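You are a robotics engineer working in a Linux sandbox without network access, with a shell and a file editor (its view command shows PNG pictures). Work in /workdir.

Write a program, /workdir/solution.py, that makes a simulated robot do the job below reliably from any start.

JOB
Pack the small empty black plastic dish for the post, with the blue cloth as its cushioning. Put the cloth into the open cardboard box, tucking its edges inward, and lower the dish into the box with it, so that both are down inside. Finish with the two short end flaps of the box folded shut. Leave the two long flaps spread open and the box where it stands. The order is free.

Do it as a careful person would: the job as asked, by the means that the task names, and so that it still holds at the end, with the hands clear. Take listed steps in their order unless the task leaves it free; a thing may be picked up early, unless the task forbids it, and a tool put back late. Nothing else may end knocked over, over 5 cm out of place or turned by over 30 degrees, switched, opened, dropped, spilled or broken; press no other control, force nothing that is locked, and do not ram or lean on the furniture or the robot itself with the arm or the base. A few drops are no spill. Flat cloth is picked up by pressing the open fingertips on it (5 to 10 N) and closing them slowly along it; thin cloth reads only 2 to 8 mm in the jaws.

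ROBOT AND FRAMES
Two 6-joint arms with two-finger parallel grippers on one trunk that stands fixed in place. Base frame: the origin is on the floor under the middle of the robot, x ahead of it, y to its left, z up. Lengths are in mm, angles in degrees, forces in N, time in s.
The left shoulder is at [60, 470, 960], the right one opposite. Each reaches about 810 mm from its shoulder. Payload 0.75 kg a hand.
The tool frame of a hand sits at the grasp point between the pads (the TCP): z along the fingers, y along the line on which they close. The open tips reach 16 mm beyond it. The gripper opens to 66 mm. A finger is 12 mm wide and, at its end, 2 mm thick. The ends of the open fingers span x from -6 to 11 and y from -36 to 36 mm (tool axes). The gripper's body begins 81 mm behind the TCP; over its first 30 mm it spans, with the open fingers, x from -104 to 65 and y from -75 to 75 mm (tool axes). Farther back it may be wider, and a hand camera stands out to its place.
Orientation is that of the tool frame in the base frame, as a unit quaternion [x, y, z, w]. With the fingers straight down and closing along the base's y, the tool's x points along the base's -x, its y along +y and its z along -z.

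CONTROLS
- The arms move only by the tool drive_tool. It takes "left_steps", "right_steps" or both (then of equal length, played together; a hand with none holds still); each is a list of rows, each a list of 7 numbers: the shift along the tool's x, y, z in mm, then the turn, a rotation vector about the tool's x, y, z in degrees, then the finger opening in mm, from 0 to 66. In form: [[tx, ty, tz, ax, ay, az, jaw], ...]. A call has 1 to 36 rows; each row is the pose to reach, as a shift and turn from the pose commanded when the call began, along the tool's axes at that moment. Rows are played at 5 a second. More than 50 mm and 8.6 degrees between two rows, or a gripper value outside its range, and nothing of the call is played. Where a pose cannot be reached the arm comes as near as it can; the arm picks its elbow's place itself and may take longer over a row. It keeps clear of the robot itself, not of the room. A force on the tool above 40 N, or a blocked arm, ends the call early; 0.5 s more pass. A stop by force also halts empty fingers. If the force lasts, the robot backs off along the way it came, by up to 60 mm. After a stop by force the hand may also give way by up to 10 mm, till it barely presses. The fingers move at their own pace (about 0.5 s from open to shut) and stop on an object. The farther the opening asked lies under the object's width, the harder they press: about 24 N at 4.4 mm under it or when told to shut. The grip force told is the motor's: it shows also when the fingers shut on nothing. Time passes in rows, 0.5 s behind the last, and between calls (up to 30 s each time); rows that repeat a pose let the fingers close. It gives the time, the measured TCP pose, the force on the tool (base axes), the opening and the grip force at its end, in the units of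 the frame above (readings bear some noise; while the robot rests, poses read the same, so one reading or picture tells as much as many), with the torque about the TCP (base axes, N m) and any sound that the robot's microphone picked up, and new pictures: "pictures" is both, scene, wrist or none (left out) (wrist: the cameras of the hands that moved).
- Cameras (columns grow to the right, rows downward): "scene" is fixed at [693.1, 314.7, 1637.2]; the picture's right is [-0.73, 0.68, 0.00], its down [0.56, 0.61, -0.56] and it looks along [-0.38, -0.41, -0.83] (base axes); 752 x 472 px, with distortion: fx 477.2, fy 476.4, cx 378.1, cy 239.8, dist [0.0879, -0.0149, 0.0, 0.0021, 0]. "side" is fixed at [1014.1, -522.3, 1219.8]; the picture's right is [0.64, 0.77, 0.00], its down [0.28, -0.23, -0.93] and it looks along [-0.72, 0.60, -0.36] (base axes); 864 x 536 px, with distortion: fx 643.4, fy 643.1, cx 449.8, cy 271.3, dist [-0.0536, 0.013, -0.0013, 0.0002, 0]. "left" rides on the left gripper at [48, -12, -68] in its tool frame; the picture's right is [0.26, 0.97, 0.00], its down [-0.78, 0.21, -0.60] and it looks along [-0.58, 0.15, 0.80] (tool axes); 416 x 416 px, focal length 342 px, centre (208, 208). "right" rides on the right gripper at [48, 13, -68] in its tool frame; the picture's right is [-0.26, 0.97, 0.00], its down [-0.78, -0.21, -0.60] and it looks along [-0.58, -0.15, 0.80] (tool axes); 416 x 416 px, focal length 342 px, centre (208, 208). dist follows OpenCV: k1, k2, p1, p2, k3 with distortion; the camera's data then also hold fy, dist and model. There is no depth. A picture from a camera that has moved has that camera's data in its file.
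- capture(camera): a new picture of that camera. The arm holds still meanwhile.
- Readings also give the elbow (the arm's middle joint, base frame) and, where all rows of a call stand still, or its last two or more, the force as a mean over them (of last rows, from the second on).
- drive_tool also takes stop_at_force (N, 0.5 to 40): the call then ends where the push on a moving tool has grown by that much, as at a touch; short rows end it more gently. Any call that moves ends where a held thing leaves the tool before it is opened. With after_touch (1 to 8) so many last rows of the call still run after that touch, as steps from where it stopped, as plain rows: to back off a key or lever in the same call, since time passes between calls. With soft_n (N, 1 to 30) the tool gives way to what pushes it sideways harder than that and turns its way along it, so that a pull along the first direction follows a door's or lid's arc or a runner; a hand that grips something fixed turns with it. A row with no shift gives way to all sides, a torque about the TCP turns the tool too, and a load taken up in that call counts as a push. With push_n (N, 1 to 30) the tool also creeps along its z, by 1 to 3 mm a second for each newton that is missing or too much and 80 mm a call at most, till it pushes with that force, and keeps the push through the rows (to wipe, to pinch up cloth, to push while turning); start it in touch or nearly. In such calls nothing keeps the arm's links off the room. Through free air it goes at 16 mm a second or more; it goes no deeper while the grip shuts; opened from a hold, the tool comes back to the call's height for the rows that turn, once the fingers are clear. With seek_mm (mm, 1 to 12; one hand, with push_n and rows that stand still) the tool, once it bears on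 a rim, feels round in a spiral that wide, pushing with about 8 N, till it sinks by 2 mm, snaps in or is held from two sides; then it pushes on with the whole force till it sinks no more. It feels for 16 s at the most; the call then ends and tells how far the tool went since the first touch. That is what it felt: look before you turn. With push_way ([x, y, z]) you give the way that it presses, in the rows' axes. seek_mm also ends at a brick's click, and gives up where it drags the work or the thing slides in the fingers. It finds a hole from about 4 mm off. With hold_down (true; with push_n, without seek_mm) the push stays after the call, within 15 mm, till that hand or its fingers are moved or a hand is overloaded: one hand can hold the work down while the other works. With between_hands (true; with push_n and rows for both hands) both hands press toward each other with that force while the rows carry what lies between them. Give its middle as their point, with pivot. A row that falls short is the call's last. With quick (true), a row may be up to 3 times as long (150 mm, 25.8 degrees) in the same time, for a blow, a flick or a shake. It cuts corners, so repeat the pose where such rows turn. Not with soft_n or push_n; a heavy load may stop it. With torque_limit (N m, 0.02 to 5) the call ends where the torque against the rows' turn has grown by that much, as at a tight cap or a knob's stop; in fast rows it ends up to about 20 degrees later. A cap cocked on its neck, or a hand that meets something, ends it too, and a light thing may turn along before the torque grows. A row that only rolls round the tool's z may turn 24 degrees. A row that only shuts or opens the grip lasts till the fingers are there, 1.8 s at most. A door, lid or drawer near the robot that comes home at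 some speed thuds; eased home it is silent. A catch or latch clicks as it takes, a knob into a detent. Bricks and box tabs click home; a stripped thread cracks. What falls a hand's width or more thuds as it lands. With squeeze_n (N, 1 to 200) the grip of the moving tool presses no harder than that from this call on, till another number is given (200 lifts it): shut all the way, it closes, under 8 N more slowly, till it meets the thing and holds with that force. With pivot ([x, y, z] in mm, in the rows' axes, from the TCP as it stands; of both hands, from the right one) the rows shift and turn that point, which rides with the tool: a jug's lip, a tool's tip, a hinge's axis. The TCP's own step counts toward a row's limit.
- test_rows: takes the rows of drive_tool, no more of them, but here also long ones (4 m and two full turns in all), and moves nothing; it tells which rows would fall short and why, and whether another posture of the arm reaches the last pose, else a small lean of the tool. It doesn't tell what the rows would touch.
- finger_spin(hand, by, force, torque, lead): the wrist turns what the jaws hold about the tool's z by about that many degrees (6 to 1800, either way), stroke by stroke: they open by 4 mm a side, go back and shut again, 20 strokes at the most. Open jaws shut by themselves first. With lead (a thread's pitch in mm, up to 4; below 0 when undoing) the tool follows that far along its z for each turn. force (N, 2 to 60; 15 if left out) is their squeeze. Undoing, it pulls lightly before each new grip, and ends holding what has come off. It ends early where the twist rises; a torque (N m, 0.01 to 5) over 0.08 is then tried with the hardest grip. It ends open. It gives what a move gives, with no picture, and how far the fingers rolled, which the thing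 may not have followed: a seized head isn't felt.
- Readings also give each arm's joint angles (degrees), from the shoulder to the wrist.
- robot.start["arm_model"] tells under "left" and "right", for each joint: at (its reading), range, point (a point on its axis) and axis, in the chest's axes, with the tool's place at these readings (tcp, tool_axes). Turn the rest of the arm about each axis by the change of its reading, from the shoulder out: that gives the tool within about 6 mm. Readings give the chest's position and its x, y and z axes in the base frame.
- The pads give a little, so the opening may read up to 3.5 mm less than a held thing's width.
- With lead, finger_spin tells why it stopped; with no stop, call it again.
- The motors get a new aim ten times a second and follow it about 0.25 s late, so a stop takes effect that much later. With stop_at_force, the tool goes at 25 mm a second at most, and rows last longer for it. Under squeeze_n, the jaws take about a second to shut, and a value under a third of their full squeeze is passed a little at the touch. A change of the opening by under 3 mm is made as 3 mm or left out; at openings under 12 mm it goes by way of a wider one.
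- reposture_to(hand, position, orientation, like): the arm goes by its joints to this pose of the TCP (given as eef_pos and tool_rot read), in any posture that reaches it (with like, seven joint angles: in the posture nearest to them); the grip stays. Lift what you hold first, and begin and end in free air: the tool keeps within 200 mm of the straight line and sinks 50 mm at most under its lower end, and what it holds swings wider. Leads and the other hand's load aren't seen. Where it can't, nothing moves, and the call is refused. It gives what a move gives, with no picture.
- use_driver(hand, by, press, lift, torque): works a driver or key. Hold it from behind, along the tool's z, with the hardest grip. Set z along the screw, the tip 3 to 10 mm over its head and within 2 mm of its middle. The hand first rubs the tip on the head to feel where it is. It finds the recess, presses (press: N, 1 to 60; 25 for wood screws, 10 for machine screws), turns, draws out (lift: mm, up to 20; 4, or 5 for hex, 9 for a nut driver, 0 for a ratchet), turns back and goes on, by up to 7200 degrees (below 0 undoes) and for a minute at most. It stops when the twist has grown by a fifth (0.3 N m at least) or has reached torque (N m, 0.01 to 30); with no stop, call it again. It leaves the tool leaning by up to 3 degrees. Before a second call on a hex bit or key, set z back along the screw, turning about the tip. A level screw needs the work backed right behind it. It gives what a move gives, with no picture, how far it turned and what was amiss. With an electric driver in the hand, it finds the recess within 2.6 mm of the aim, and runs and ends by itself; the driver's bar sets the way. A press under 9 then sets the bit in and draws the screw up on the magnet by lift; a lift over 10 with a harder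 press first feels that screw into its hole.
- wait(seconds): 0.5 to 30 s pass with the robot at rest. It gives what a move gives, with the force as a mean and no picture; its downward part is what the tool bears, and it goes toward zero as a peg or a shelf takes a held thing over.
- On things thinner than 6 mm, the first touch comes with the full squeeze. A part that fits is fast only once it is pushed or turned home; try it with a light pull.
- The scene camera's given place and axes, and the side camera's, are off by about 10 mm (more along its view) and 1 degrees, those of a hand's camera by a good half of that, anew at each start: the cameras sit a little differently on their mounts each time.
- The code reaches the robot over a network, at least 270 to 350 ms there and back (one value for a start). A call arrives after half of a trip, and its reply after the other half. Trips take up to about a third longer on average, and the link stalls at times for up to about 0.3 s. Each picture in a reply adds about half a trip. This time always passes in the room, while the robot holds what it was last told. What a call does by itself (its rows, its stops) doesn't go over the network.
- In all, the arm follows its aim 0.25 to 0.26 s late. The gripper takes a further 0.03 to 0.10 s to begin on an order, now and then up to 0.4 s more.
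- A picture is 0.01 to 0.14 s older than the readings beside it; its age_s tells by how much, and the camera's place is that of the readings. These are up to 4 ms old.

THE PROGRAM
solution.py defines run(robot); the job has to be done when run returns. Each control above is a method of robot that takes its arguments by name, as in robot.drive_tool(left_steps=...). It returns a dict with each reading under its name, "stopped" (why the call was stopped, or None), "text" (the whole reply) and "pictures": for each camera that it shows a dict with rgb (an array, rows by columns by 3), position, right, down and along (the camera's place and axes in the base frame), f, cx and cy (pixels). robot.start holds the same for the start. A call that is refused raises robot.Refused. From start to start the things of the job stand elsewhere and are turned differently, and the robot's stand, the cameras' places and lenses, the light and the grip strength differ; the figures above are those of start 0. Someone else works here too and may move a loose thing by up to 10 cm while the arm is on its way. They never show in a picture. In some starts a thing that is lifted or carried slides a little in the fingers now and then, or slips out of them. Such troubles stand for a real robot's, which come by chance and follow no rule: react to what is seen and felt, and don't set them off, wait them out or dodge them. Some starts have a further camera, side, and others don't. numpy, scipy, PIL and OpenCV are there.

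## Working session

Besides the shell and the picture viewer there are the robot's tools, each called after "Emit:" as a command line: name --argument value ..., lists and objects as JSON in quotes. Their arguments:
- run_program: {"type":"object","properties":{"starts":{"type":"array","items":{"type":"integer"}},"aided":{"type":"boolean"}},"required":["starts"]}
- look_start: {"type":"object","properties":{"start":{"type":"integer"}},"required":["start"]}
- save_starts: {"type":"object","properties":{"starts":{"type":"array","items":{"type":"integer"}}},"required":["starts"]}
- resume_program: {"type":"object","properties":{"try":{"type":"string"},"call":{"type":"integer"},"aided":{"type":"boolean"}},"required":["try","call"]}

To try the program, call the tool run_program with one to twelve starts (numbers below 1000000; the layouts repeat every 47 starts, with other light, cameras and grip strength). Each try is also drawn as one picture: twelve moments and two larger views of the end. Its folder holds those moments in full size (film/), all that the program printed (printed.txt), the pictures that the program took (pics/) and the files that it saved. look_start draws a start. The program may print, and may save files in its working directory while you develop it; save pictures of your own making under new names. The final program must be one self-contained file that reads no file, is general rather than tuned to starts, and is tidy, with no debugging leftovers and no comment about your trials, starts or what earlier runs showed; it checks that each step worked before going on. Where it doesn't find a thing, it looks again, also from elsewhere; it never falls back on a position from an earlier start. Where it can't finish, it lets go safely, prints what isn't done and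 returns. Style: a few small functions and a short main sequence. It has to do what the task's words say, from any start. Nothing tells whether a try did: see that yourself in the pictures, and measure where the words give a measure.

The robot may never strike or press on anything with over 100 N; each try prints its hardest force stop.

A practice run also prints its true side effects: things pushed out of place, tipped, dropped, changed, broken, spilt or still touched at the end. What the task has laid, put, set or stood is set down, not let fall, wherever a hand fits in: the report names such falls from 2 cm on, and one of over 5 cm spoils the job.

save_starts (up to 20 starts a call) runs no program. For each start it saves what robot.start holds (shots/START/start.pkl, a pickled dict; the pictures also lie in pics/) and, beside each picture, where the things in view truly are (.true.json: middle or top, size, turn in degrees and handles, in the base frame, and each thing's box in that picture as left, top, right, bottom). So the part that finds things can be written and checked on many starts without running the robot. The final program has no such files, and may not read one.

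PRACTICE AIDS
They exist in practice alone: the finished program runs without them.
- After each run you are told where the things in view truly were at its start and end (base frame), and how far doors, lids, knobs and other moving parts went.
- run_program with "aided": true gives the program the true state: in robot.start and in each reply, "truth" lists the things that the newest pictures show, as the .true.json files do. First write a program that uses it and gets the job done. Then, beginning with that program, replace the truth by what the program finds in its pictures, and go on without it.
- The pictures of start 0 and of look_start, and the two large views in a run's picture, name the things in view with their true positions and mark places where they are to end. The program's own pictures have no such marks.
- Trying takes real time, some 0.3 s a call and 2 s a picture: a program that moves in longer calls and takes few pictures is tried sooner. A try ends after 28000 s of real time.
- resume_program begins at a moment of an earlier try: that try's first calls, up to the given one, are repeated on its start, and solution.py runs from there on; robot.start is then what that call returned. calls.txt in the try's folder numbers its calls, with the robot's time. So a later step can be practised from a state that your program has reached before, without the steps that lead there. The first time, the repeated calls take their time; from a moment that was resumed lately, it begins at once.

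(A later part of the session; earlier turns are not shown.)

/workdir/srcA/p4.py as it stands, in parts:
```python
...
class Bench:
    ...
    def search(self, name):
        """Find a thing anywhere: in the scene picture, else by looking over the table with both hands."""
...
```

Emit:
run_program --starts '[31,78,125,24,71,37,84,15,62,12,6,9]' --aided true

```text
start 31: the program ran to its end; ended at 196 s after 87 calls; force stops 0; side effects: box was pushed out of place; picture: runs/033_start31/film.png
truly, at the start (base frame, mm): wiping cloth middle [608.0, -214.0, 764.0], its own corners [[593.0, -24.0, 764.0], [424.0, -221.0, 765.0], [620.0, -395.0, 764.0], [790.0, -198.0, 765.0]], 100% lying open; box top [424.0, -49.0, 767.0], turned -118.0 degrees; small plastic tub middle [577.0, 57.0, 780.0], turned -143.0 degrees; left box flap middle [478.0, 54.0, 870.0], turned to -30.0 degrees (shut 90.0, open -12.0); right box flap middle [369.0, -151.0, 870.0], turned to -30.0 degrees (shut 90.0, open -12.0); front box flap middle [351.0, -10.0, 854.0], turned to -80.0 degrees (shut 90.0, open -12.0); open cardboard box middle [424.0, -49.0, 804.0], turned -118.0 degrees; rear box flap middle [496.0, -87.0, 854.0], turned to -80.0 degrees (shut 90.0, open -12.0)
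truly, at the end (base frame, mm): wiping cloth middle [608.0, -214.0, 764.0], its own corners [[593.0, -24.0, 764.0], [424.0, -221.0, 765.0], [620.0, -395.0, 764.0], [790.0, -198.0, 765.0]], 100% lying open; box top [389.0, -124.0, 767.0], turned -118.0 degrees; small plastic tub middle [577.0, 57.0, 780.0], turned -143.0 degrees; left box flap middle [424.0, -58.0, 848.0], turned to 90.0 degrees (shut 90.0, open -12.0); right box flap middle [355.0, -189.0, 848.0], turned to 90.0 degrees (shut 90.0, open -12.0); rear box flap middle [462.0, -162.0, 854.0], turned to -80.0 degrees (shut 90.0, open -12.0); front box flap middle [317.0, -86.0, 854.0], turned to -80.0 degrees (shut 90.0, open -12.0); open cardboard box middle [389.0, -124.0, 804.0], turned -118.0 degrees
truly, parts that move: left box flap turns from 90 (shut) to -12 (open) degrees: -30 at the start, -80 to 90 on the way, 90 at the end; right box flap turns from 90 (shut) to -12 (open) degrees: -30 at the start, -30 to 90 on the way, 90 at the end; front box flap turns from 90 (shut) to -12 (open) degrees: -80 at the start, -80 to -80 on the way, -80 at the end; rear box flap turns from 90 (shut) to -12 (open) degrees: -80 at the start, -80 to -80 on the way, -80 at the end

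start 78: the program ran to its end; ended at 103 s after 44 calls; force stops 0; side effects: none; picture: runs/033_start78/film.png
truly, at the start (base frame, mm): wiping cloth middle [608.0, -214.0, 764.0], its own corners [[593.0, -24.0, 764.0], [424.0, -221.0, 765.0], [620.0, -395.0, 764.0], [790.0, -198.0, 765.0]], 100% lying open; box top [424.0, -49.0, 767.0], turned -118.0 degrees; small plastic tub middle [577.0, 57.0, 780.0], turned -143.0 degrees; left box flap middle [478.0, 54.0, 870.0], turned to -30.0 degrees (shut 90.0, open -12.0); right box flap middle [369.0, -151.0, 870.0], turned to -30.0 degrees (shut 90.0, open -12.0); front box flap middle [351.0, -10.0, 854.0], turned to -80.0 degrees (shut 90.0, open -12.0); rear box flap middle [496.0, -87.0, 854.0], turned to -80.0 degrees (shut 90.0, open -12.0); open cardboard box middle [424.0, -49.0, 804.0], turned -118.0 degrees
truly, at the end (base frame, mm): wiping cloth middle [608.0, -214.0, 764.0], its own corners [[593.0, -24.0, 764.0], [424.0, -221.0, 765.0], [620.0, -395.0, 764.0], [790.0, -198.0, 765.0]], 100% lying open; box top [436.0, -36.0, 767.0], turned -116.0 degrees; small plastic tub middle [577.0, 57.0, 780.0], turned -143.0 degrees; left box flap middle [468.0, 31.0, 848.0], turned to 90.0 degrees (shut 90.0, open -12.0); right box flap middle [404.0, -102.0, 848.0], turned to 90.0 degrees (shut 90.0, open -12.0)
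truly, parts that move: left box flap turns from 90 (shut) to -12 (open) degrees: -30 at the start, -30.3 to 90 on the way, 90 at the end; right box flap turns from 90 (shut) to -12 (open) degrees: -30 at the start, -30 to 90 on the way, 90 at the end; front box flap turns from 90 (shut) to -12 (open) degrees: -80 at the start, -80 to -80 on the way, -80 at the end; rear box flap turns from 90 (shut) to -12 (open) degrees: -80 at the start, -80 to -80 on the way, -80 at the end

start 125: the program ran to its end; ended at 93 s after 43 calls; force stops 0; side effects: box was pushed out of place; picture: runs/033_start125/film.png
truly, at the start (base frame, mm): wiping cloth middle [608.0, -214.0, 764.0], its own corners [[593.0, -24.0, 764.0], [424.0, -221.0, 765.0], [620.0, -395.0, 764.0], [790.0, -198.0, 765.0]], 100% lying open; box top [424.0, -49.0, 767.0], turned -118.0 degrees; small plastic tub middle [577.0, 57.0, 780.0], turned -143.0 degrees; left box flap middle [478.0, 54.0, 870.0], turned to -30.0 degrees (shut 90.0, open -12.0); right box flap middle [369.0, -151.0, 870.0], turned to -30.0 degrees (shut 90.0, open -12.0); rear box flap middle [496.0, -87.0, 854.0], turned to -80.0 degrees (shut 90.0, open -12.0); front box flap middle [351.0, -10.0, 854.0], turned to -80.0 degrees (shut 90.0, open -12.0); open cardboard box middle [424.0, -49.0, 804.0], turned -118.0 degrees
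truly, at the end (base frame, mm): wiping cloth middle [608.0, -214.0, 764.0], its own corners [[593.0, -24.0, 764.0], [424.0, -221.0, 765.0], [620.0, -395.0, 764.0], [790.0, -198.0, 765.0]], 100% lying open; box top [377.0, -135.0, 767.0], turned -118.0 degrees; small plastic tub middle [577.0, 57.0, 780.0], turned -143.0 degrees; left box flap middle [437.0, -22.0, 850.0], turned to -80.0 degrees (shut 90.0, open -12.0); right box flap middle [343.0, -201.0, 848.0], turned to 90.0 degrees (shut 90.0, open -12.0); rear box flap middle [450.0, -173.0, 854.0], turned to -80.0 degrees (shut 90.0, open -12.0); front box flap middle [305.0, -97.0, 854.0], turned to -80.0 degrees (shut 90.0, open -12.0); open cardboard box middle [377.0, -135.0, 804.0], turned -118.0 degrees
truly, parts that move: left box flap turns from 90 (shut) to -12 (open) degrees: -30 at the start, -80 to -30 on the way, -80 at the end; right box flap turns from 90 (shut) to -12 (open) degrees: -30 at the start, -30 to 90 on the way, 90 at the end; rear box flap turns from 90 (shut) to -12 (open) degrees: -80 at the start, -80 to -80 on the way, -80 at the end; front box flap turns from 90 (shut) to -12 (open) degrees: -80 at the start, -80 to -80 on the way, -80 at the end

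start 24: the program ran to its end; ended at 132 s after 54 calls; force stops 0; side effects: none; picture: runs/033_start24/film.png
truly, at the start (base frame, mm): wiping cloth middle [682.0, 129.0, 764.0], its own corners [[536.0, 253.0, 764.0], [556.0, -7.0, 765.0], [818.0, 9.0, 764.0], [799.0, 269.0, 765.0]], 100% lying open; box top [472.0, 23.0, 767.0], turned 87.0 degrees; small plastic tub middle [583.0, 354.0, 780.0], turned -73.0 degrees; left box flap middle [465.0, -93.0, 870.0], turned to -30.0 degrees (shut 90.0, open -12.0); right box flap middle [479.0, 139.0, 870.0], turned to -30.0 degrees (shut 90.0, open -12.0); rear box flap middle [390.0, 28.0, 854.0], turned to -80.0 degrees (shut 90.0, open -12.0); front box flap middle [554.0, 18.0, 854.0], turned to -80.0 degrees (shut 90.0, open -12.0); open cardboard box middle [472.0, 23.0, 804.0], turned 87.0 degrees
truly, at the end (base frame, mm): wiping cloth middle [682.0, 129.0, 764.0], its own corners [[536.0, 253.0, 764.0], [556.0, -7.0, 765.0], [818.0, 9.0, 764.0], [799.0, 269.0, 765.0]], 100% lying open; box top [471.0, 11.0, 767.0], turned 86.0 degrees; small plastic tub middle [583.0, 354.0, 780.0], turned -73.0 degrees; left box flap middle [465.0, -63.0, 848.0], turned to 90.0 degrees (shut 90.0, open -12.0); right box flap middle [476.0, 85.0, 848.0], turned to 90.0 degrees (shut 90.0, open -12.0)
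truly, parts that move: left box flap turns from 90 (shut) to -12 (open) degrees: -30 at the start, -30 to 90 on the way, 90 at the end; right box flap turns from 90 (shut) to -12 (open) degrees: -30 at the start, -30.9 to 90 on the way, 90 at the end; rear box flap turns from 90 (shut) to -12 (open) degrees: -80 at the start, -80 to -80 on the way, -80 at the end; front box flap turns from 90 (shut) to -12 (open) degrees: -80 at the start, -80 to -80 on the way, -80 at the end

start 71: the program ran to its end; ended at 335 s after 132 calls; force stops 0; side effects: box tipped; box on the floor; box was pushed out of place; box was dropped, not set down; picture: runs/033_start71/film.png
truly, at the start (base frame, mm): wiping cloth middle [682.0, 129.0, 764.0], its own corners [[536.0, 253.0, 764.0], [556.0, -7.0, 765.0], [818.0, 9.0, 764.0], [799.0, 269.0, 765.0]], 100% lying open; box top [472.0, 23.0, 767.0], turned 87.0 degrees; small plastic tub middle [583.0, 354.0, 780.0], turned -73.0 degrees; left box flap middle [465.0, -93.0, 870.0], turned to -30.0 degrees (shut 90.0, open -12.0); right box flap middle [479.0, 139.0, 870.0], turned to -30.0 degrees (shut 90.0, open -12.0); rear box flap middle [390.0, 28.0, 854.0], turned to -80.0 degrees (shut 90.0, open -12.0); front box flap middle [554.0, 18.0, 854.0], turned to -80.0 degrees (shut 90.0, open -12.0); open cardboard box middle [472.0, 23.0, 804.0], turned 87.0 degrees
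truly, at the end (base frame, mm): wiping cloth middle [682.0, 128.0, 764.0], its own corners [[536.0, 252.0, 764.0], [556.0, -8.0, 765.0], [818.0, 9.0, 764.0], [799.0, 269.0, 765.0]], 100% lying open; small plastic tub middle [583.0, 354.0, 780.0], turned -73.0 degrees; left box flap middle [344.0, -341.0, 20.0], turned to 41.5 degrees (shut 90.0, open -12.0); right box flap middle [340.0, -341.0, 215.0], turned to -19.5 degrees (shut 90.0, open -12.0)
truly, parts that move: left box flap turns from 90 (shut) to -12 (open) degrees: -30 at the start, -30 to 41.8 on the way, 41.5 at the end; right box flap turns from 90 (shut) to -12 (open) degrees: -30 at the start, -30 to -19.5 on the way, -19.5 at the end; rear box flap turns from 90 (shut) to -12 (open) degrees: -80 at the start, -80 to -80 on the way, -80 at the end; front box flap turns from 90 (shut) to -12 (open) degrees: -80 at the start, -80 to -80 on the way, -80 at the end

start 37: the program ran to its end; ended at 85 s after 44 calls; force stops 0; side effects: none; picture: runs/033_start37/film.png
truly, at the start (base frame, mm): wiping cloth middle [644.0, -179.0, 764.0], its own corners [[629.0, 12.0, 764.0], [459.0, -185.0, 765.0], [656.0, -360.0, 764.0], [826.0, -163.0, 765.0]], 100% lying open; box top [451.0, -13.0, 767.0], turned 72.0 degrees; small plastic tub middle [581.0, 141.0, 780.0], turned -51.0 degrees; left box flap middle [415.0, -123.0, 870.0], turned to -30.0 degrees (shut 90.0, open -12.0); right box flap middle [487.0, 98.0, 870.0], turned to -30.0 degrees (shut 90.0, open -12.0); rear box flap middle [373.0, 13.0, 854.0], turned to -80.0 degrees (shut 90.0, open -12.0); front box flap middle [529.0, -38.0, 854.0], turned to -80.0 degrees (shut 90.0, open -12.0); open cardboard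 box middle [451.0, -13.0, 804.0], turned 72.0 degrees
truly, at the end (base frame, mm): wiping cloth middle [644.0, -179.0, 764.0], its own corners [[629.0, 12.0, 764.0], [459.0, -185.0, 765.0], [656.0, -360.0, 764.0], [826.0, -163.0, 765.0]], 100% lying open; box top [448.0, -16.0, 767.0], turned 70.0 degrees; small plastic tub middle [581.0, 141.0, 780.0], turned -51.0 degrees; left box flap middle [422.0, -85.0, 848.0], turned to 90.0 degrees (shut 90.0, open -12.0); right box flap middle [474.0, 53.0, 848.0], turned to 90.0 degrees (shut 90.0, open -12.0)
truly, parts that move: left box flap turns from 90 (shut) to -12 (open) degrees: -30 at the start, -30.1 to 90 on the way, 90 at the end; right box flap turns from 90 (shut) to -12 (open) degrees: -30 at the start, -30 to 90 on the way, 90 at the end; rear box flap turns from 90 (shut) to -12 (open) degrees: -80 at the start, -80 to -80 on the way, -80 at the end; front box flap turns from 90 (shut) to -12 (open) degrees: -80 at the start, -80 to -80 on the way, -80 at the end

start 84: the program ran to its end; ended at 84 s after 44 calls; force stops 0; side effects: none; picture: runs/033_start84/film.png
truly, at the start (base frame, mm): wiping cloth middle [644.0, -179.0, 764.0], its own corners [[629.0, 12.0, 764.0], [459.0, -186.0, 765.0], [656.0, -360.0, 764.0], [826.0, -163.0, 765.0]], 100% lying open; box top [451.0, -13.0, 767.0], turned 72.0 degrees; small plastic tub middle [581.0, 141.0, 780.0], turned -51.0 degrees; left box flap middle [415.0, -123.0, 870.0], turned to -30.0 degrees (shut 90.0, open -12.0); right box flap middle [487.0, 97.0, 870.0], turned to -30.0 degrees (shut 90.0, open -12.0); rear box flap middle [373.0, 13.0, 854.0], turned to -80.0 degrees (shut 90.0, open -12.0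); front box flap middle [529.0, -38.0, 854.0], turned to -80.0 degrees (shut 90.0, open -12.0); open cardboard box middle [451.0, -13.0, 804.0], turned 72.0 degrees
truly, at the end (base frame, mm): wiping cloth middle [644.0, -179.0, 764.0], its own corners [[629.0, 12.0, 764.0], [459.0, -186.0, 765.0], [656.0, -360.0, 764.0], [826.0, -163.0, 765.0]], 100% lying open; box top [448.0, -16.0, 767.0], turned 69.0 degrees; small plastic tub middle [581.0, 141.0, 780.0], turned -51.0 degrees; left box flap middle [421.0, -85.0, 848.0], turned to 90.0 degrees (shut 90.0, open -12.0); right box flap middle [474.0, 53.0, 848.0], turned to 90.0 degrees (shut 90.0, open -12.0)
truly, parts that move: left box flap turns from 90 (shut) to -12 (open) degrees: -30 at the start, -30.2 to 90 on the way, 90 at the end; right box flap turns from 90 (shut) to -12 (open) degrees: -30 at the start, -30 to 90 on the way, 90 at the end; rear box flap turns from 90 (shut) to -12 (open) degrees: -80 at the start, -80 to -80 on the way, -80 at the end; front box flap turns from 90 (shut) to -12 (open) degrees: -80 at the start, -80 to -80 on the way, -80 at the end

start 15: the program ran to its end; ended at 109 s after 47 calls; force stops 0; side effects: box was pushed out of place; picture: runs/033_start15/film.png
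truly, at the start (base frame, mm): wiping cloth middle [644.0, -250.0, 764.0], its own corners [[629.0, -59.0, 764.0], [459.0, -256.0, 765.0], [656.0, -430.0, 764.0], [826.0, -234.0, 765.0]], 100% lying open; box top [429.0, -88.0, 767.0], turned -123.0 degrees; small plastic tub middle [610.0, 83.0, 780.0], turned -178.0 degrees; left box flap middle [492.0, 9.0, 870.0], turned to -30.0 degrees (shut 90.0, open -12.0); right box flap middle [365.0, -184.0, 870.0], turned to -30.0 degrees (shut 90.0, open -12.0); rear box flap middle [497.0, -133.0, 854.0], turned to -80.0 degrees (shut 90.0, open -12.0); front box flap middle [360.0, -43.0, 854.0], turned to -80.0 degrees (shut 90.0, open -12.0); open cardboard box middle [429.0, -88.0, 804.0], turned -123.0 degrees
truly, at the end (base frame, mm): wiping cloth middle [644.0, -250.0, 764.0], its own corners [[629.0, -59.0, 764.0], [459.0, -256.0, 765.0], [656.0, -430.0, 764.0], [826.0, -234.0, 765.0]], 100% lying open; box top [464.0, -32.0, 767.0], turned -123.0 degrees; small plastic tub middle [610.0, 83.0, 780.0], turned -178.0 degrees; left box flap middle [504.0, 30.0, 848.0], turned to 90.0 degrees (shut 90.0, open -12.0); right box flap middle [423.0, -94.0, 848.0], turned to 90.0 degrees (shut 90.0, open -12.0)
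truly, parts that move: left box flap turns from 90 (shut) to -12 (open) degrees: -30 at the start, -30.3 to 90 on the way, 90 at the end; right box flap turns from 90 (shut) to -12 (open) degrees: -30 at the start, -30 to 90 on the way, 90 at the end; rear box flap turns from 90 (shut) to -12 (open) degrees: -80 at the start, -80 to -80 on the way, -80 at the end; front box flap turns from 90 (shut) to -12 (open) degrees: -80 at the start, -80 to -80 on the way, -80 at the end

start 62: the program ran to its end; ended at 128 s after 55 calls; force stops 0; side effects: none; picture: runs/033_start62/film.png
truly, at the start (base frame, mm): wiping cloth middle [644.0, -250.0, 764.0], its own corners [[629.0, -59.0, 764.0], [459.0, -256.0, 765.0], [656.0, -430.0, 764.0], [826.0, -234.0, 765.0]], 100% lying open; box top [429.0, -88.0, 767.0], turned -123.0 degrees; small plastic tub middle [610.0, 83.0, 780.0], turned -178.0 degrees; left box flap middle [492.0, 9.0, 870.0], turned to -30.0 degrees (shut 90.0, open -12.0); right box flap middle [365.0, -184.0, 870.0], turned to -30.0 degrees (shut 90.0, open -12.0); front box flap middle [360.0, -43.0, 854.0], turned to -80.0 degrees (shut 90.0, open -12.0); open cardboard box middle [429.0, -88.0, 804.0], turned -123.0 degrees; rear box flap middle [497.0, -133.0, 854.0], turned to -80.0 degrees (shut 90.0, open -12.0)
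truly, at the end (base frame, mm): wiping cloth middle [644.0, -250.0, 764.0], its own corners [[629.0, -59.0, 764.0], [459.0, -256.0, 765.0], [656.0, -430.0, 764.0], [826.0, -234.0, 765.0]], 100% lying open; box top [435.0, -73.0, 767.0], turned -125.0 degrees; small plastic tub middle [610.0, 83.0, 780.0], turned -178.0 degrees; left box flap middle [477.0, -13.0, 848.0], turned to 90.0 degrees (shut 90.0, open -12.0); right box flap middle [392.0, -134.0, 848.0], turned to 90.0 degrees (shut 90.0, open -12.0); rear box flap middle [502.0, -120.0, 854.0], turned to -80.0 degrees (shut 90.0, open -12.0)
truly, parts that move: left box flap turns from 90 (shut) to -12 (open) degrees: -30 at the start, -30.2 to 90 on the way, 90 at the end; right box flap turns from 90 (shut) to -12 (open) degrees: -30 at the start, -30 to 90 on the way, 90 at the end; front box flap turns from 90 (shut) to -12 (open) degrees: -80 at the start, -80 to -80 on the way, -80 at the end; rear box flap turns from 90 (shut) to -12 (open) degrees: -80 at the start, -80 to -80 on the way, -80 at the end

start 12: the program ran to its end; ended at 96 s after 43 calls; force stops 0; side effects: none; picture: runs/033_start12/film.png
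truly, at the start (base frame, mm): wiping cloth middle [682.0, 128.0, 764.0], its own corners [[536.0, 253.0, 764.0], [556.0, -7.0, 765.0], [818.0, 9.0, 764.0], [799.0, 268.0, 765.0]], 100% lying open; box top [421.0, 74.0, 767.0], turned 105.0 degrees; small plastic tub middle [530.0, 338.0, 780.0], turned -1.0 degrees; left box flap middle [450.0, -38.0, 870.0], turned to -30.0 degrees (shut 90.0, open -12.0); right box flap middle [392.0, 186.0, 870.0], turned to -30.0 degrees (shut 90.0, open -12.0); rear box flap middle [342.0, 53.0, 854.0], turned to -80.0 degrees (shut 90.0, open -12.0); front box flap middle [500.0, 95.0, 854.0], turned to -80.0 degrees (shut 90.0, open -12.0); open cardboard box middle [421.0, 74.0, 804.0], turned 105.0 degrees
truly, at the end (base frame, mm): wiping cloth middle [682.0, 128.0, 764.0], its own corners [[536.0, 253.0, 764.0], [556.0, -7.0, 765.0], [818.0, 9.0, 764.0], [799.0, 268.0, 765.0]], 100% lying open; box top [420.0, 64.0, 767.0], turned 101.0 degrees; small plastic tub middle [530.0, 338.0, 780.0], turned -1.0 degrees; left box flap middle [435.0, -8.0, 848.0], turned to 90.0 degrees (shut 90.0, open -12.0); right box flap middle [406.0, 137.0, 848.0], turned to 90.0 degrees (shut 90.0, open -12.0); rear box flap middle [340.0, 48.0, 854.0], turned to -80.0 degrees (shut 90.0, open -12.0)
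truly, parts that move: left box flap turns from 90 (shut) to -12 (open) degrees: -30 at the start, -30 to 90 on the way, 90 at the end; right box flap turns from 90 (shut) to -12 (open) degrees: -30 at the start, -30.1 to 90 on the way, 90 at the end; rear box flap turns from 90 (shut) to -12 (open) degrees: -80 at the start, -80 to -80 on the way, -80 at the end; front box flap turns from 90 (shut) to -12 (open) degrees: -80 at the start, -80 to -80 on the way, -80 at the end

start 6: the program ran to its end; ended at 96 s after 44 calls; force stops 0; side effects: none; picture: runs/033_start6/film.png
truly, at the start (base frame, mm): wiping cloth middle [608.0, -214.0, 764.0], its own corners [[593.0, -24.0, 764.0], [424.0, -221.0, 765.0], [620.0, -395.0, 764.0], [790.0, -198.0, 765.0]], 100% lying open; box top [418.0, -53.0, 767.0], turned -159.0 degrees; small plastic tub middle [624.0, 67.0, 780.0], turned 83.0 degrees; left box flap middle [526.0, -12.0, 870.0], turned to -30.0 degrees (shut 90.0, open -12.0); right box flap middle [310.0, -95.0, 870.0], turned to -30.0 degrees (shut 90.0, open -12.0); front box flap middle [389.0, 23.0, 854.0], turned to -80.0 degrees (shut 90.0, open -12.0); rear box flap middle [447.0, -129.0, 854.0], turned to -80.0 degrees (shut 90.0, open -12.0); open cardboard box middle [418.0, -53.0, 804.0], turned -159.0 degrees
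truly, at the end (base frame, mm): wiping cloth middle [608.0, -214.0, 764.0], its own corners [[593.0, -24.0, 764.0], [424.0, -221.0, 765.0], [620.0, -395.0, 764.0], [790.0, -198.0, 765.0]], 100% lying open; box top [431.0, -48.0, 767.0], turned -157.0 degrees; small plastic tub middle [624.0, 67.0, 780.0], turned 83.0 degrees; left box flap middle [499.0, -19.0, 848.0], turned to 90.0 degrees (shut 90.0, open -12.0); right box flap middle [363.0, -77.0, 848.0], turned to 90.0 degrees (shut 90.0, open -12.0); rear box flap middle [463.0, -123.0, 854.0], turned to -80.0 degrees (shut 90.0, open -12.0)
truly, parts that move: left box flap turns from 90 (shut) to -12 (open) degrees: -30 at the start, -30.2 to 90 on the way, 90 at the end; right box flap turns from 90 (shut) to -12 (open) degrees: -30 at the start, -30 to 90 on the way, 90 at the end; front box flap turns from 90 (shut) to -12 (open) degrees: -80 at the start, -80 to -80 on the way, -80 at the end; rear box flap turns from 90 (shut) to -12 (open) degrees: -80 at the start, -80 to -80 on the way, -80 at the end

start 9: the program ran to its end; ended at 94 s after 43 calls; force stops 0; side effects: none; picture: runs/033_start9/film.png
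truly, at the start (base frame, mm): wiping cloth middle [608.0, -214.0, 764.0], its own corners [[593.0, -24.0, 764.0], [424.0, -221.0, 765.0], [620.0, -395.0, 764.0], [790.0, -198.0, 765.0]], 100% lying open; box top [394.0, -64.0, 767.0], turned 16.0 degrees; small plastic tub middle [623.0, 91.0, 780.0], turned -105.0 degrees; left box flap middle [283.0, -97.0, 870.0], turned to -30.0 degrees (shut 90.0, open -12.0); right box flap middle [505.0, -32.0, 870.0], turned to -30.0 degrees (shut 90.0, open -12.0); rear box flap middle [371.0, 14.0, 854.0], turned to -80.0 degrees (shut 90.0, open -12.0); front box flap middle [417.0, -143.0, 854.0], turned to -80.0 degrees (shut 90.0, open -12.0); open cardboard box middle [394.0, -64.0, 804.0], turned 16.0 degrees
truly, at the end (base frame, mm): wiping cloth middle [608.0, -214.0, 764.0], its own corners [[593.0, -24.0, 764.0], [424.0, -221.0, 765.0], [620.0, -395.0, 764.0], [790.0, -198.0, 765.0]], 100% lying open; box top [400.0, -64.0, 767.0], turned 15.0 degrees; small plastic tub middle [623.0, 91.0, 780.0], turned -105.0 degrees; left box flap middle [329.0, -82.0, 848.0], turned to 90.0 degrees (shut 90.0, open -12.0); right box flap middle [472.0, -45.0, 848.0], turned to 90.0 degrees (shut 90.0, open -12.0); front box flap middle [421.0, -143.0, 854.0], turned to -80.0 degrees (shut 90.0, open -12.0)
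truly, parts that move: left box flap turns from 90 (shut) to -12 (open) degrees: -30 at the start, -30 to 90 on the way, 90 at the end; right box flap turns from 90 (shut) to -12 (open) degrees: -30 at the start, -30.4 to 90 on the way, 90 at the end; rear box flap turns from 90 (shut) to -12 (open) degrees: -80 at the start, -80 to -80 on the way, -80 at the end; front box flap turns from 90 (shut) to -12 (open) degrees: -80 at the start, -80 to -80 on the way, -80 at the end
```

```bash
cd /workdir; cat > dev/fl.py <<'EOF'
import sys,re
for d in sys.argv[1:]:
    print('==',d); b0=None; line=''
    for l in open(d+'/printed.txt'):
        l=l.rstrip()
        t=re.search(r"TRUE box \[([-\d.]+), ([-\d.]+), ([-\d.]+)\] ([-\d.]+) (\d+) flaps \[([-\d.]+), ([-\d.]+)",l)
        if t:
            g=[float(v) for v in t.groups()]
            b0=b0 or g
            print(line,"| b(%d,%d,%d) y%d t%d f%d/%d"%(g[0]-b0[0],g[1]-b0[1],g[2]-b0[2],g[3]-b0[3],g[4],g[5],g[6])); line=''
            continue
        if not l.strip() or l.lstrip().startswith(('match','TEXT','in box')): continue
        if l.startswith('#') and 'cross<travel' in l and 'STOP' not in l: continue
        if line: print(line)
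        l=re.sub(r' t=\d+/\d+','',l); l=re.sub(r'\s+',' ',l).replace('[ ','[').replace('.]',']').replace('. ',' ')
        line=re.sub(r' mount=.*share',' share',l)[:170]
    if line: print(line)
EOF
python3 dev/fl.py runs/033_start71 | head -70; python3 dev/fl.py runs/033_start15
```

```text
== runs/033_start71
start None
 fit 004_right at=[474.5 18.4] yaw=85.7 error=[1.1 -0.8 0.9] share=0.96 | b(0,0,0) y0 t0 f-30/-30
 plan left {'astride': '[454 -94 890] 37', 'turned': '[456 -62 871] 44'}
 fit 007_left at=[474.6 25.4] yaw=86.1 error=[-1.1 -2.6 -0.2] share=0.97 | b(0,0,0) y0 t0 f-30/-30
 flap 0 expected -30.0 reads -28
 plan left {'astride': '[456 -86 889] 37', 'turned': '[458 -55 870] 46'}
#9 l move<turn_flap at=[456 -86 890] err=[1 -2.4 2.4] F=[-17 24 0] jaw=65.9/0.1 | b(0,0,0) y0 t0 f-30/-30
#11 l move<turn_flap at=[458 -59 875] err=[1.4 -3.8 14 ] F=[-4 6 -1] jaw=3.1/0.0 STOP stopped in row 15 (left hand): the held thing left the tool; the commanded pose is n | b(0,0,0) y0 t0 f41/-20
Trouble: stopped in row 15 (left hand): the held thing left the tool; the commanded pose is now the measured one
#13 l grip<release at=[459 -63 889] err=[-0.1 0.2 -0.1] F=[-4 4 -2] jaw=30.4/0.0
#14 l move<release at=[444 -43 980] err=[-0.3 -0.9 20.5] F=[-1 1 -9] jaw=30.4/0.0
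 plan left {'astride': '[456 -86 889] 37', 'turned': '[458 -55 870] 46'}
Trouble: the box was not found
 plan left {'astride': '[456 -86 889] 37', 'turned': '[458 -55 870] 46'}
Trouble: the box was not found
 plan left {'astride': '[456 -86 889] 37', 'turned': '[458 -55 870] 46'}
Trouble: the box was not found
 plan left {'astride': '[456 -86 889] 37', 'turned': '[458 -55 870] 46'}
Trouble: the box was not found
Not done: folding the short flaps shut
== runs/033_start15
start 15
 fit 004_right at=[428.9 -91.9] yaw=59.6 error=[0.5 1.4 -0.3] share=0.96 | b(0,0,0) y0 t0 f-30/-30
 plan right {'astride': '[365 -193 879] 9', 'turned': '[385 -160 872] 40'}
 fit 006_right at=[430.9 -90.8] yaw=59.4 error=[1.4 1.2 -0.1] share=0.98 | b(0,0,0) y0 t0 f-30/-30
 flap 0 expected -30.0 reads -28
 plan right {'astride': '[367 -191 879] 10', 'turned': '[386 -159 872] 40'}
#8 r move<turn_flap at=[367 -191 877] err=[-1 -0.9 0.6] F=[0 4 6] jaw=65.9/0.1 | b(0,0,0) y0 t0 f-30/-30
#10 r move<turn_flap at=[376 -176 877] err=[0.6 -0.2 1.5] F=[-11 -13 1] jaw=1.9/33.5 | b(2,3,0) y-1 t0 f-30/-2
#12 r move<turn_flap at=[386 -159 870] err=[0.9 1.4 7.1] F=[-15 -18 8] jaw=1.9/32.8 | b(0,5,3) y1 t2 f-30/38
#14 r grip<turn_flap at=[386 -159 870] err=[0.2 0.9 0.8] F=[-12 -15 2] jaw=20.0/0.0 | b(1,5,0) y1 t0 f-30/38
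#16 r move<turn_flap at=[403 -131 920] err=[-1.7 -0.5 -3.5] F=[-1 -1 -7] jaw=20.0/0.1 | b(1,5,0) y1 t0 f-30/38
#19 r move<press_flap at=[393 -146 864] err=[0.5 -0 4 ] F=[-9 -12 3] jaw=0.0/25.7
#20 r press<press_flap at=[393 -146 864] err=[3.9 3.1 3.1] F=[-6 -8 10] jaw=0.0/25.7
 fit 023_right at=[436.4 -80.9] yaw=60.2 error=[-0.3 1.7 -0.7] share=0.89 | b(3,8,0) y1 t0 f-30/90
 flap 0 expected 90.0 reads 90
 plan right {'astride': '[490 19 890] 28', 'turned': '[473 -10 871] 41'}
 fit 025_right at=[441.6 -81 ] yaw=60.1 error=[-1.1 2.1 -0.7] share=0.99 | b(3,8,0) y1 t0 f-30/90
 flap 180 expected -30.0 reads -28
 plan right {'astride': '[495 19 890] 29', 'turned': '[479 -10 871] 42'}
#27 r move<turn_flap at=[495 19 891] err=[0.7 -1.8 0.8] F=[-18 -21 -1] jaw=65.9/0.0 | b(3,8,0) y1 t0 f-30/90
#29 r move<turn_flap at=[482 -5 876] err=[3.1 2.7 14.2] F=[3 2 1] jaw=3.7/0.1 STOP stopped in row 15 (right hand): the held thing left the tool; the commanded pose is now | b(34,56,0) y0 t0 f59/90
Trouble: stopped in row 15 (right hand): the held thing left the tool; the commanded pose is now the measured one
#31 r grip<release at=[485 -2 890] err=[0 -0 -0.1] F=[2 3 0] jaw=30.0/0.1
#32 r move<release at=[471 -17 985] err=[0.7 0.2 17.4] F=[0 -2 -10] jaw=30.0/0.1
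 plan right {'astride': '[404 -133 878] 18', 'turned': '[395 -149 872] 41'}
 fit 035_right at=[466.4 -31.9] yaw=59.1 error=[-1.4 1.7 -0.9] share=0.92 | b(34,56,0) y0 t0 f59/90
 flap 0 expected 90 reads 90
 plan left {'astride': '[517 76 877] 25', 'turned': '[499 44 871] 45'}
 fit 038_left at=[471 -38.4] yaw=59.1 error=[0 0 0] share=0.71 REJECTED | b(34,56,0) y0 t0 f59/90
 fit 040_left at=[461.6 -40.8] yaw=57.9 error=[-3.1 -1.5 1.9] share=0.72 | b(34,56,0) y0 t0 f59/90
 flap 180 expected -28 reads 62
 plan left {'astride': '[488 23 876] 25', 'turned': '[495 35 871] 45'}
#42 l move<press_flap at=[487 21 868] err=[-0.3 -0.3 2.2] F=[3 -3 7] jaw=0.0/25.5
#43 l press<press_flap at=[487 21 868] err=[0.6 -1.5 1.9] F=[1 -1 10] jaw=0.0/25.5
 fit 046_left at=[460.8 -41.1] yaw=56.9 error=[-3.3 -1.2 1.9] share=0.96 | b(35,56,0) y0 t0 f90/90
 flap 180 expected 90.0 reads 90
Packed.
```

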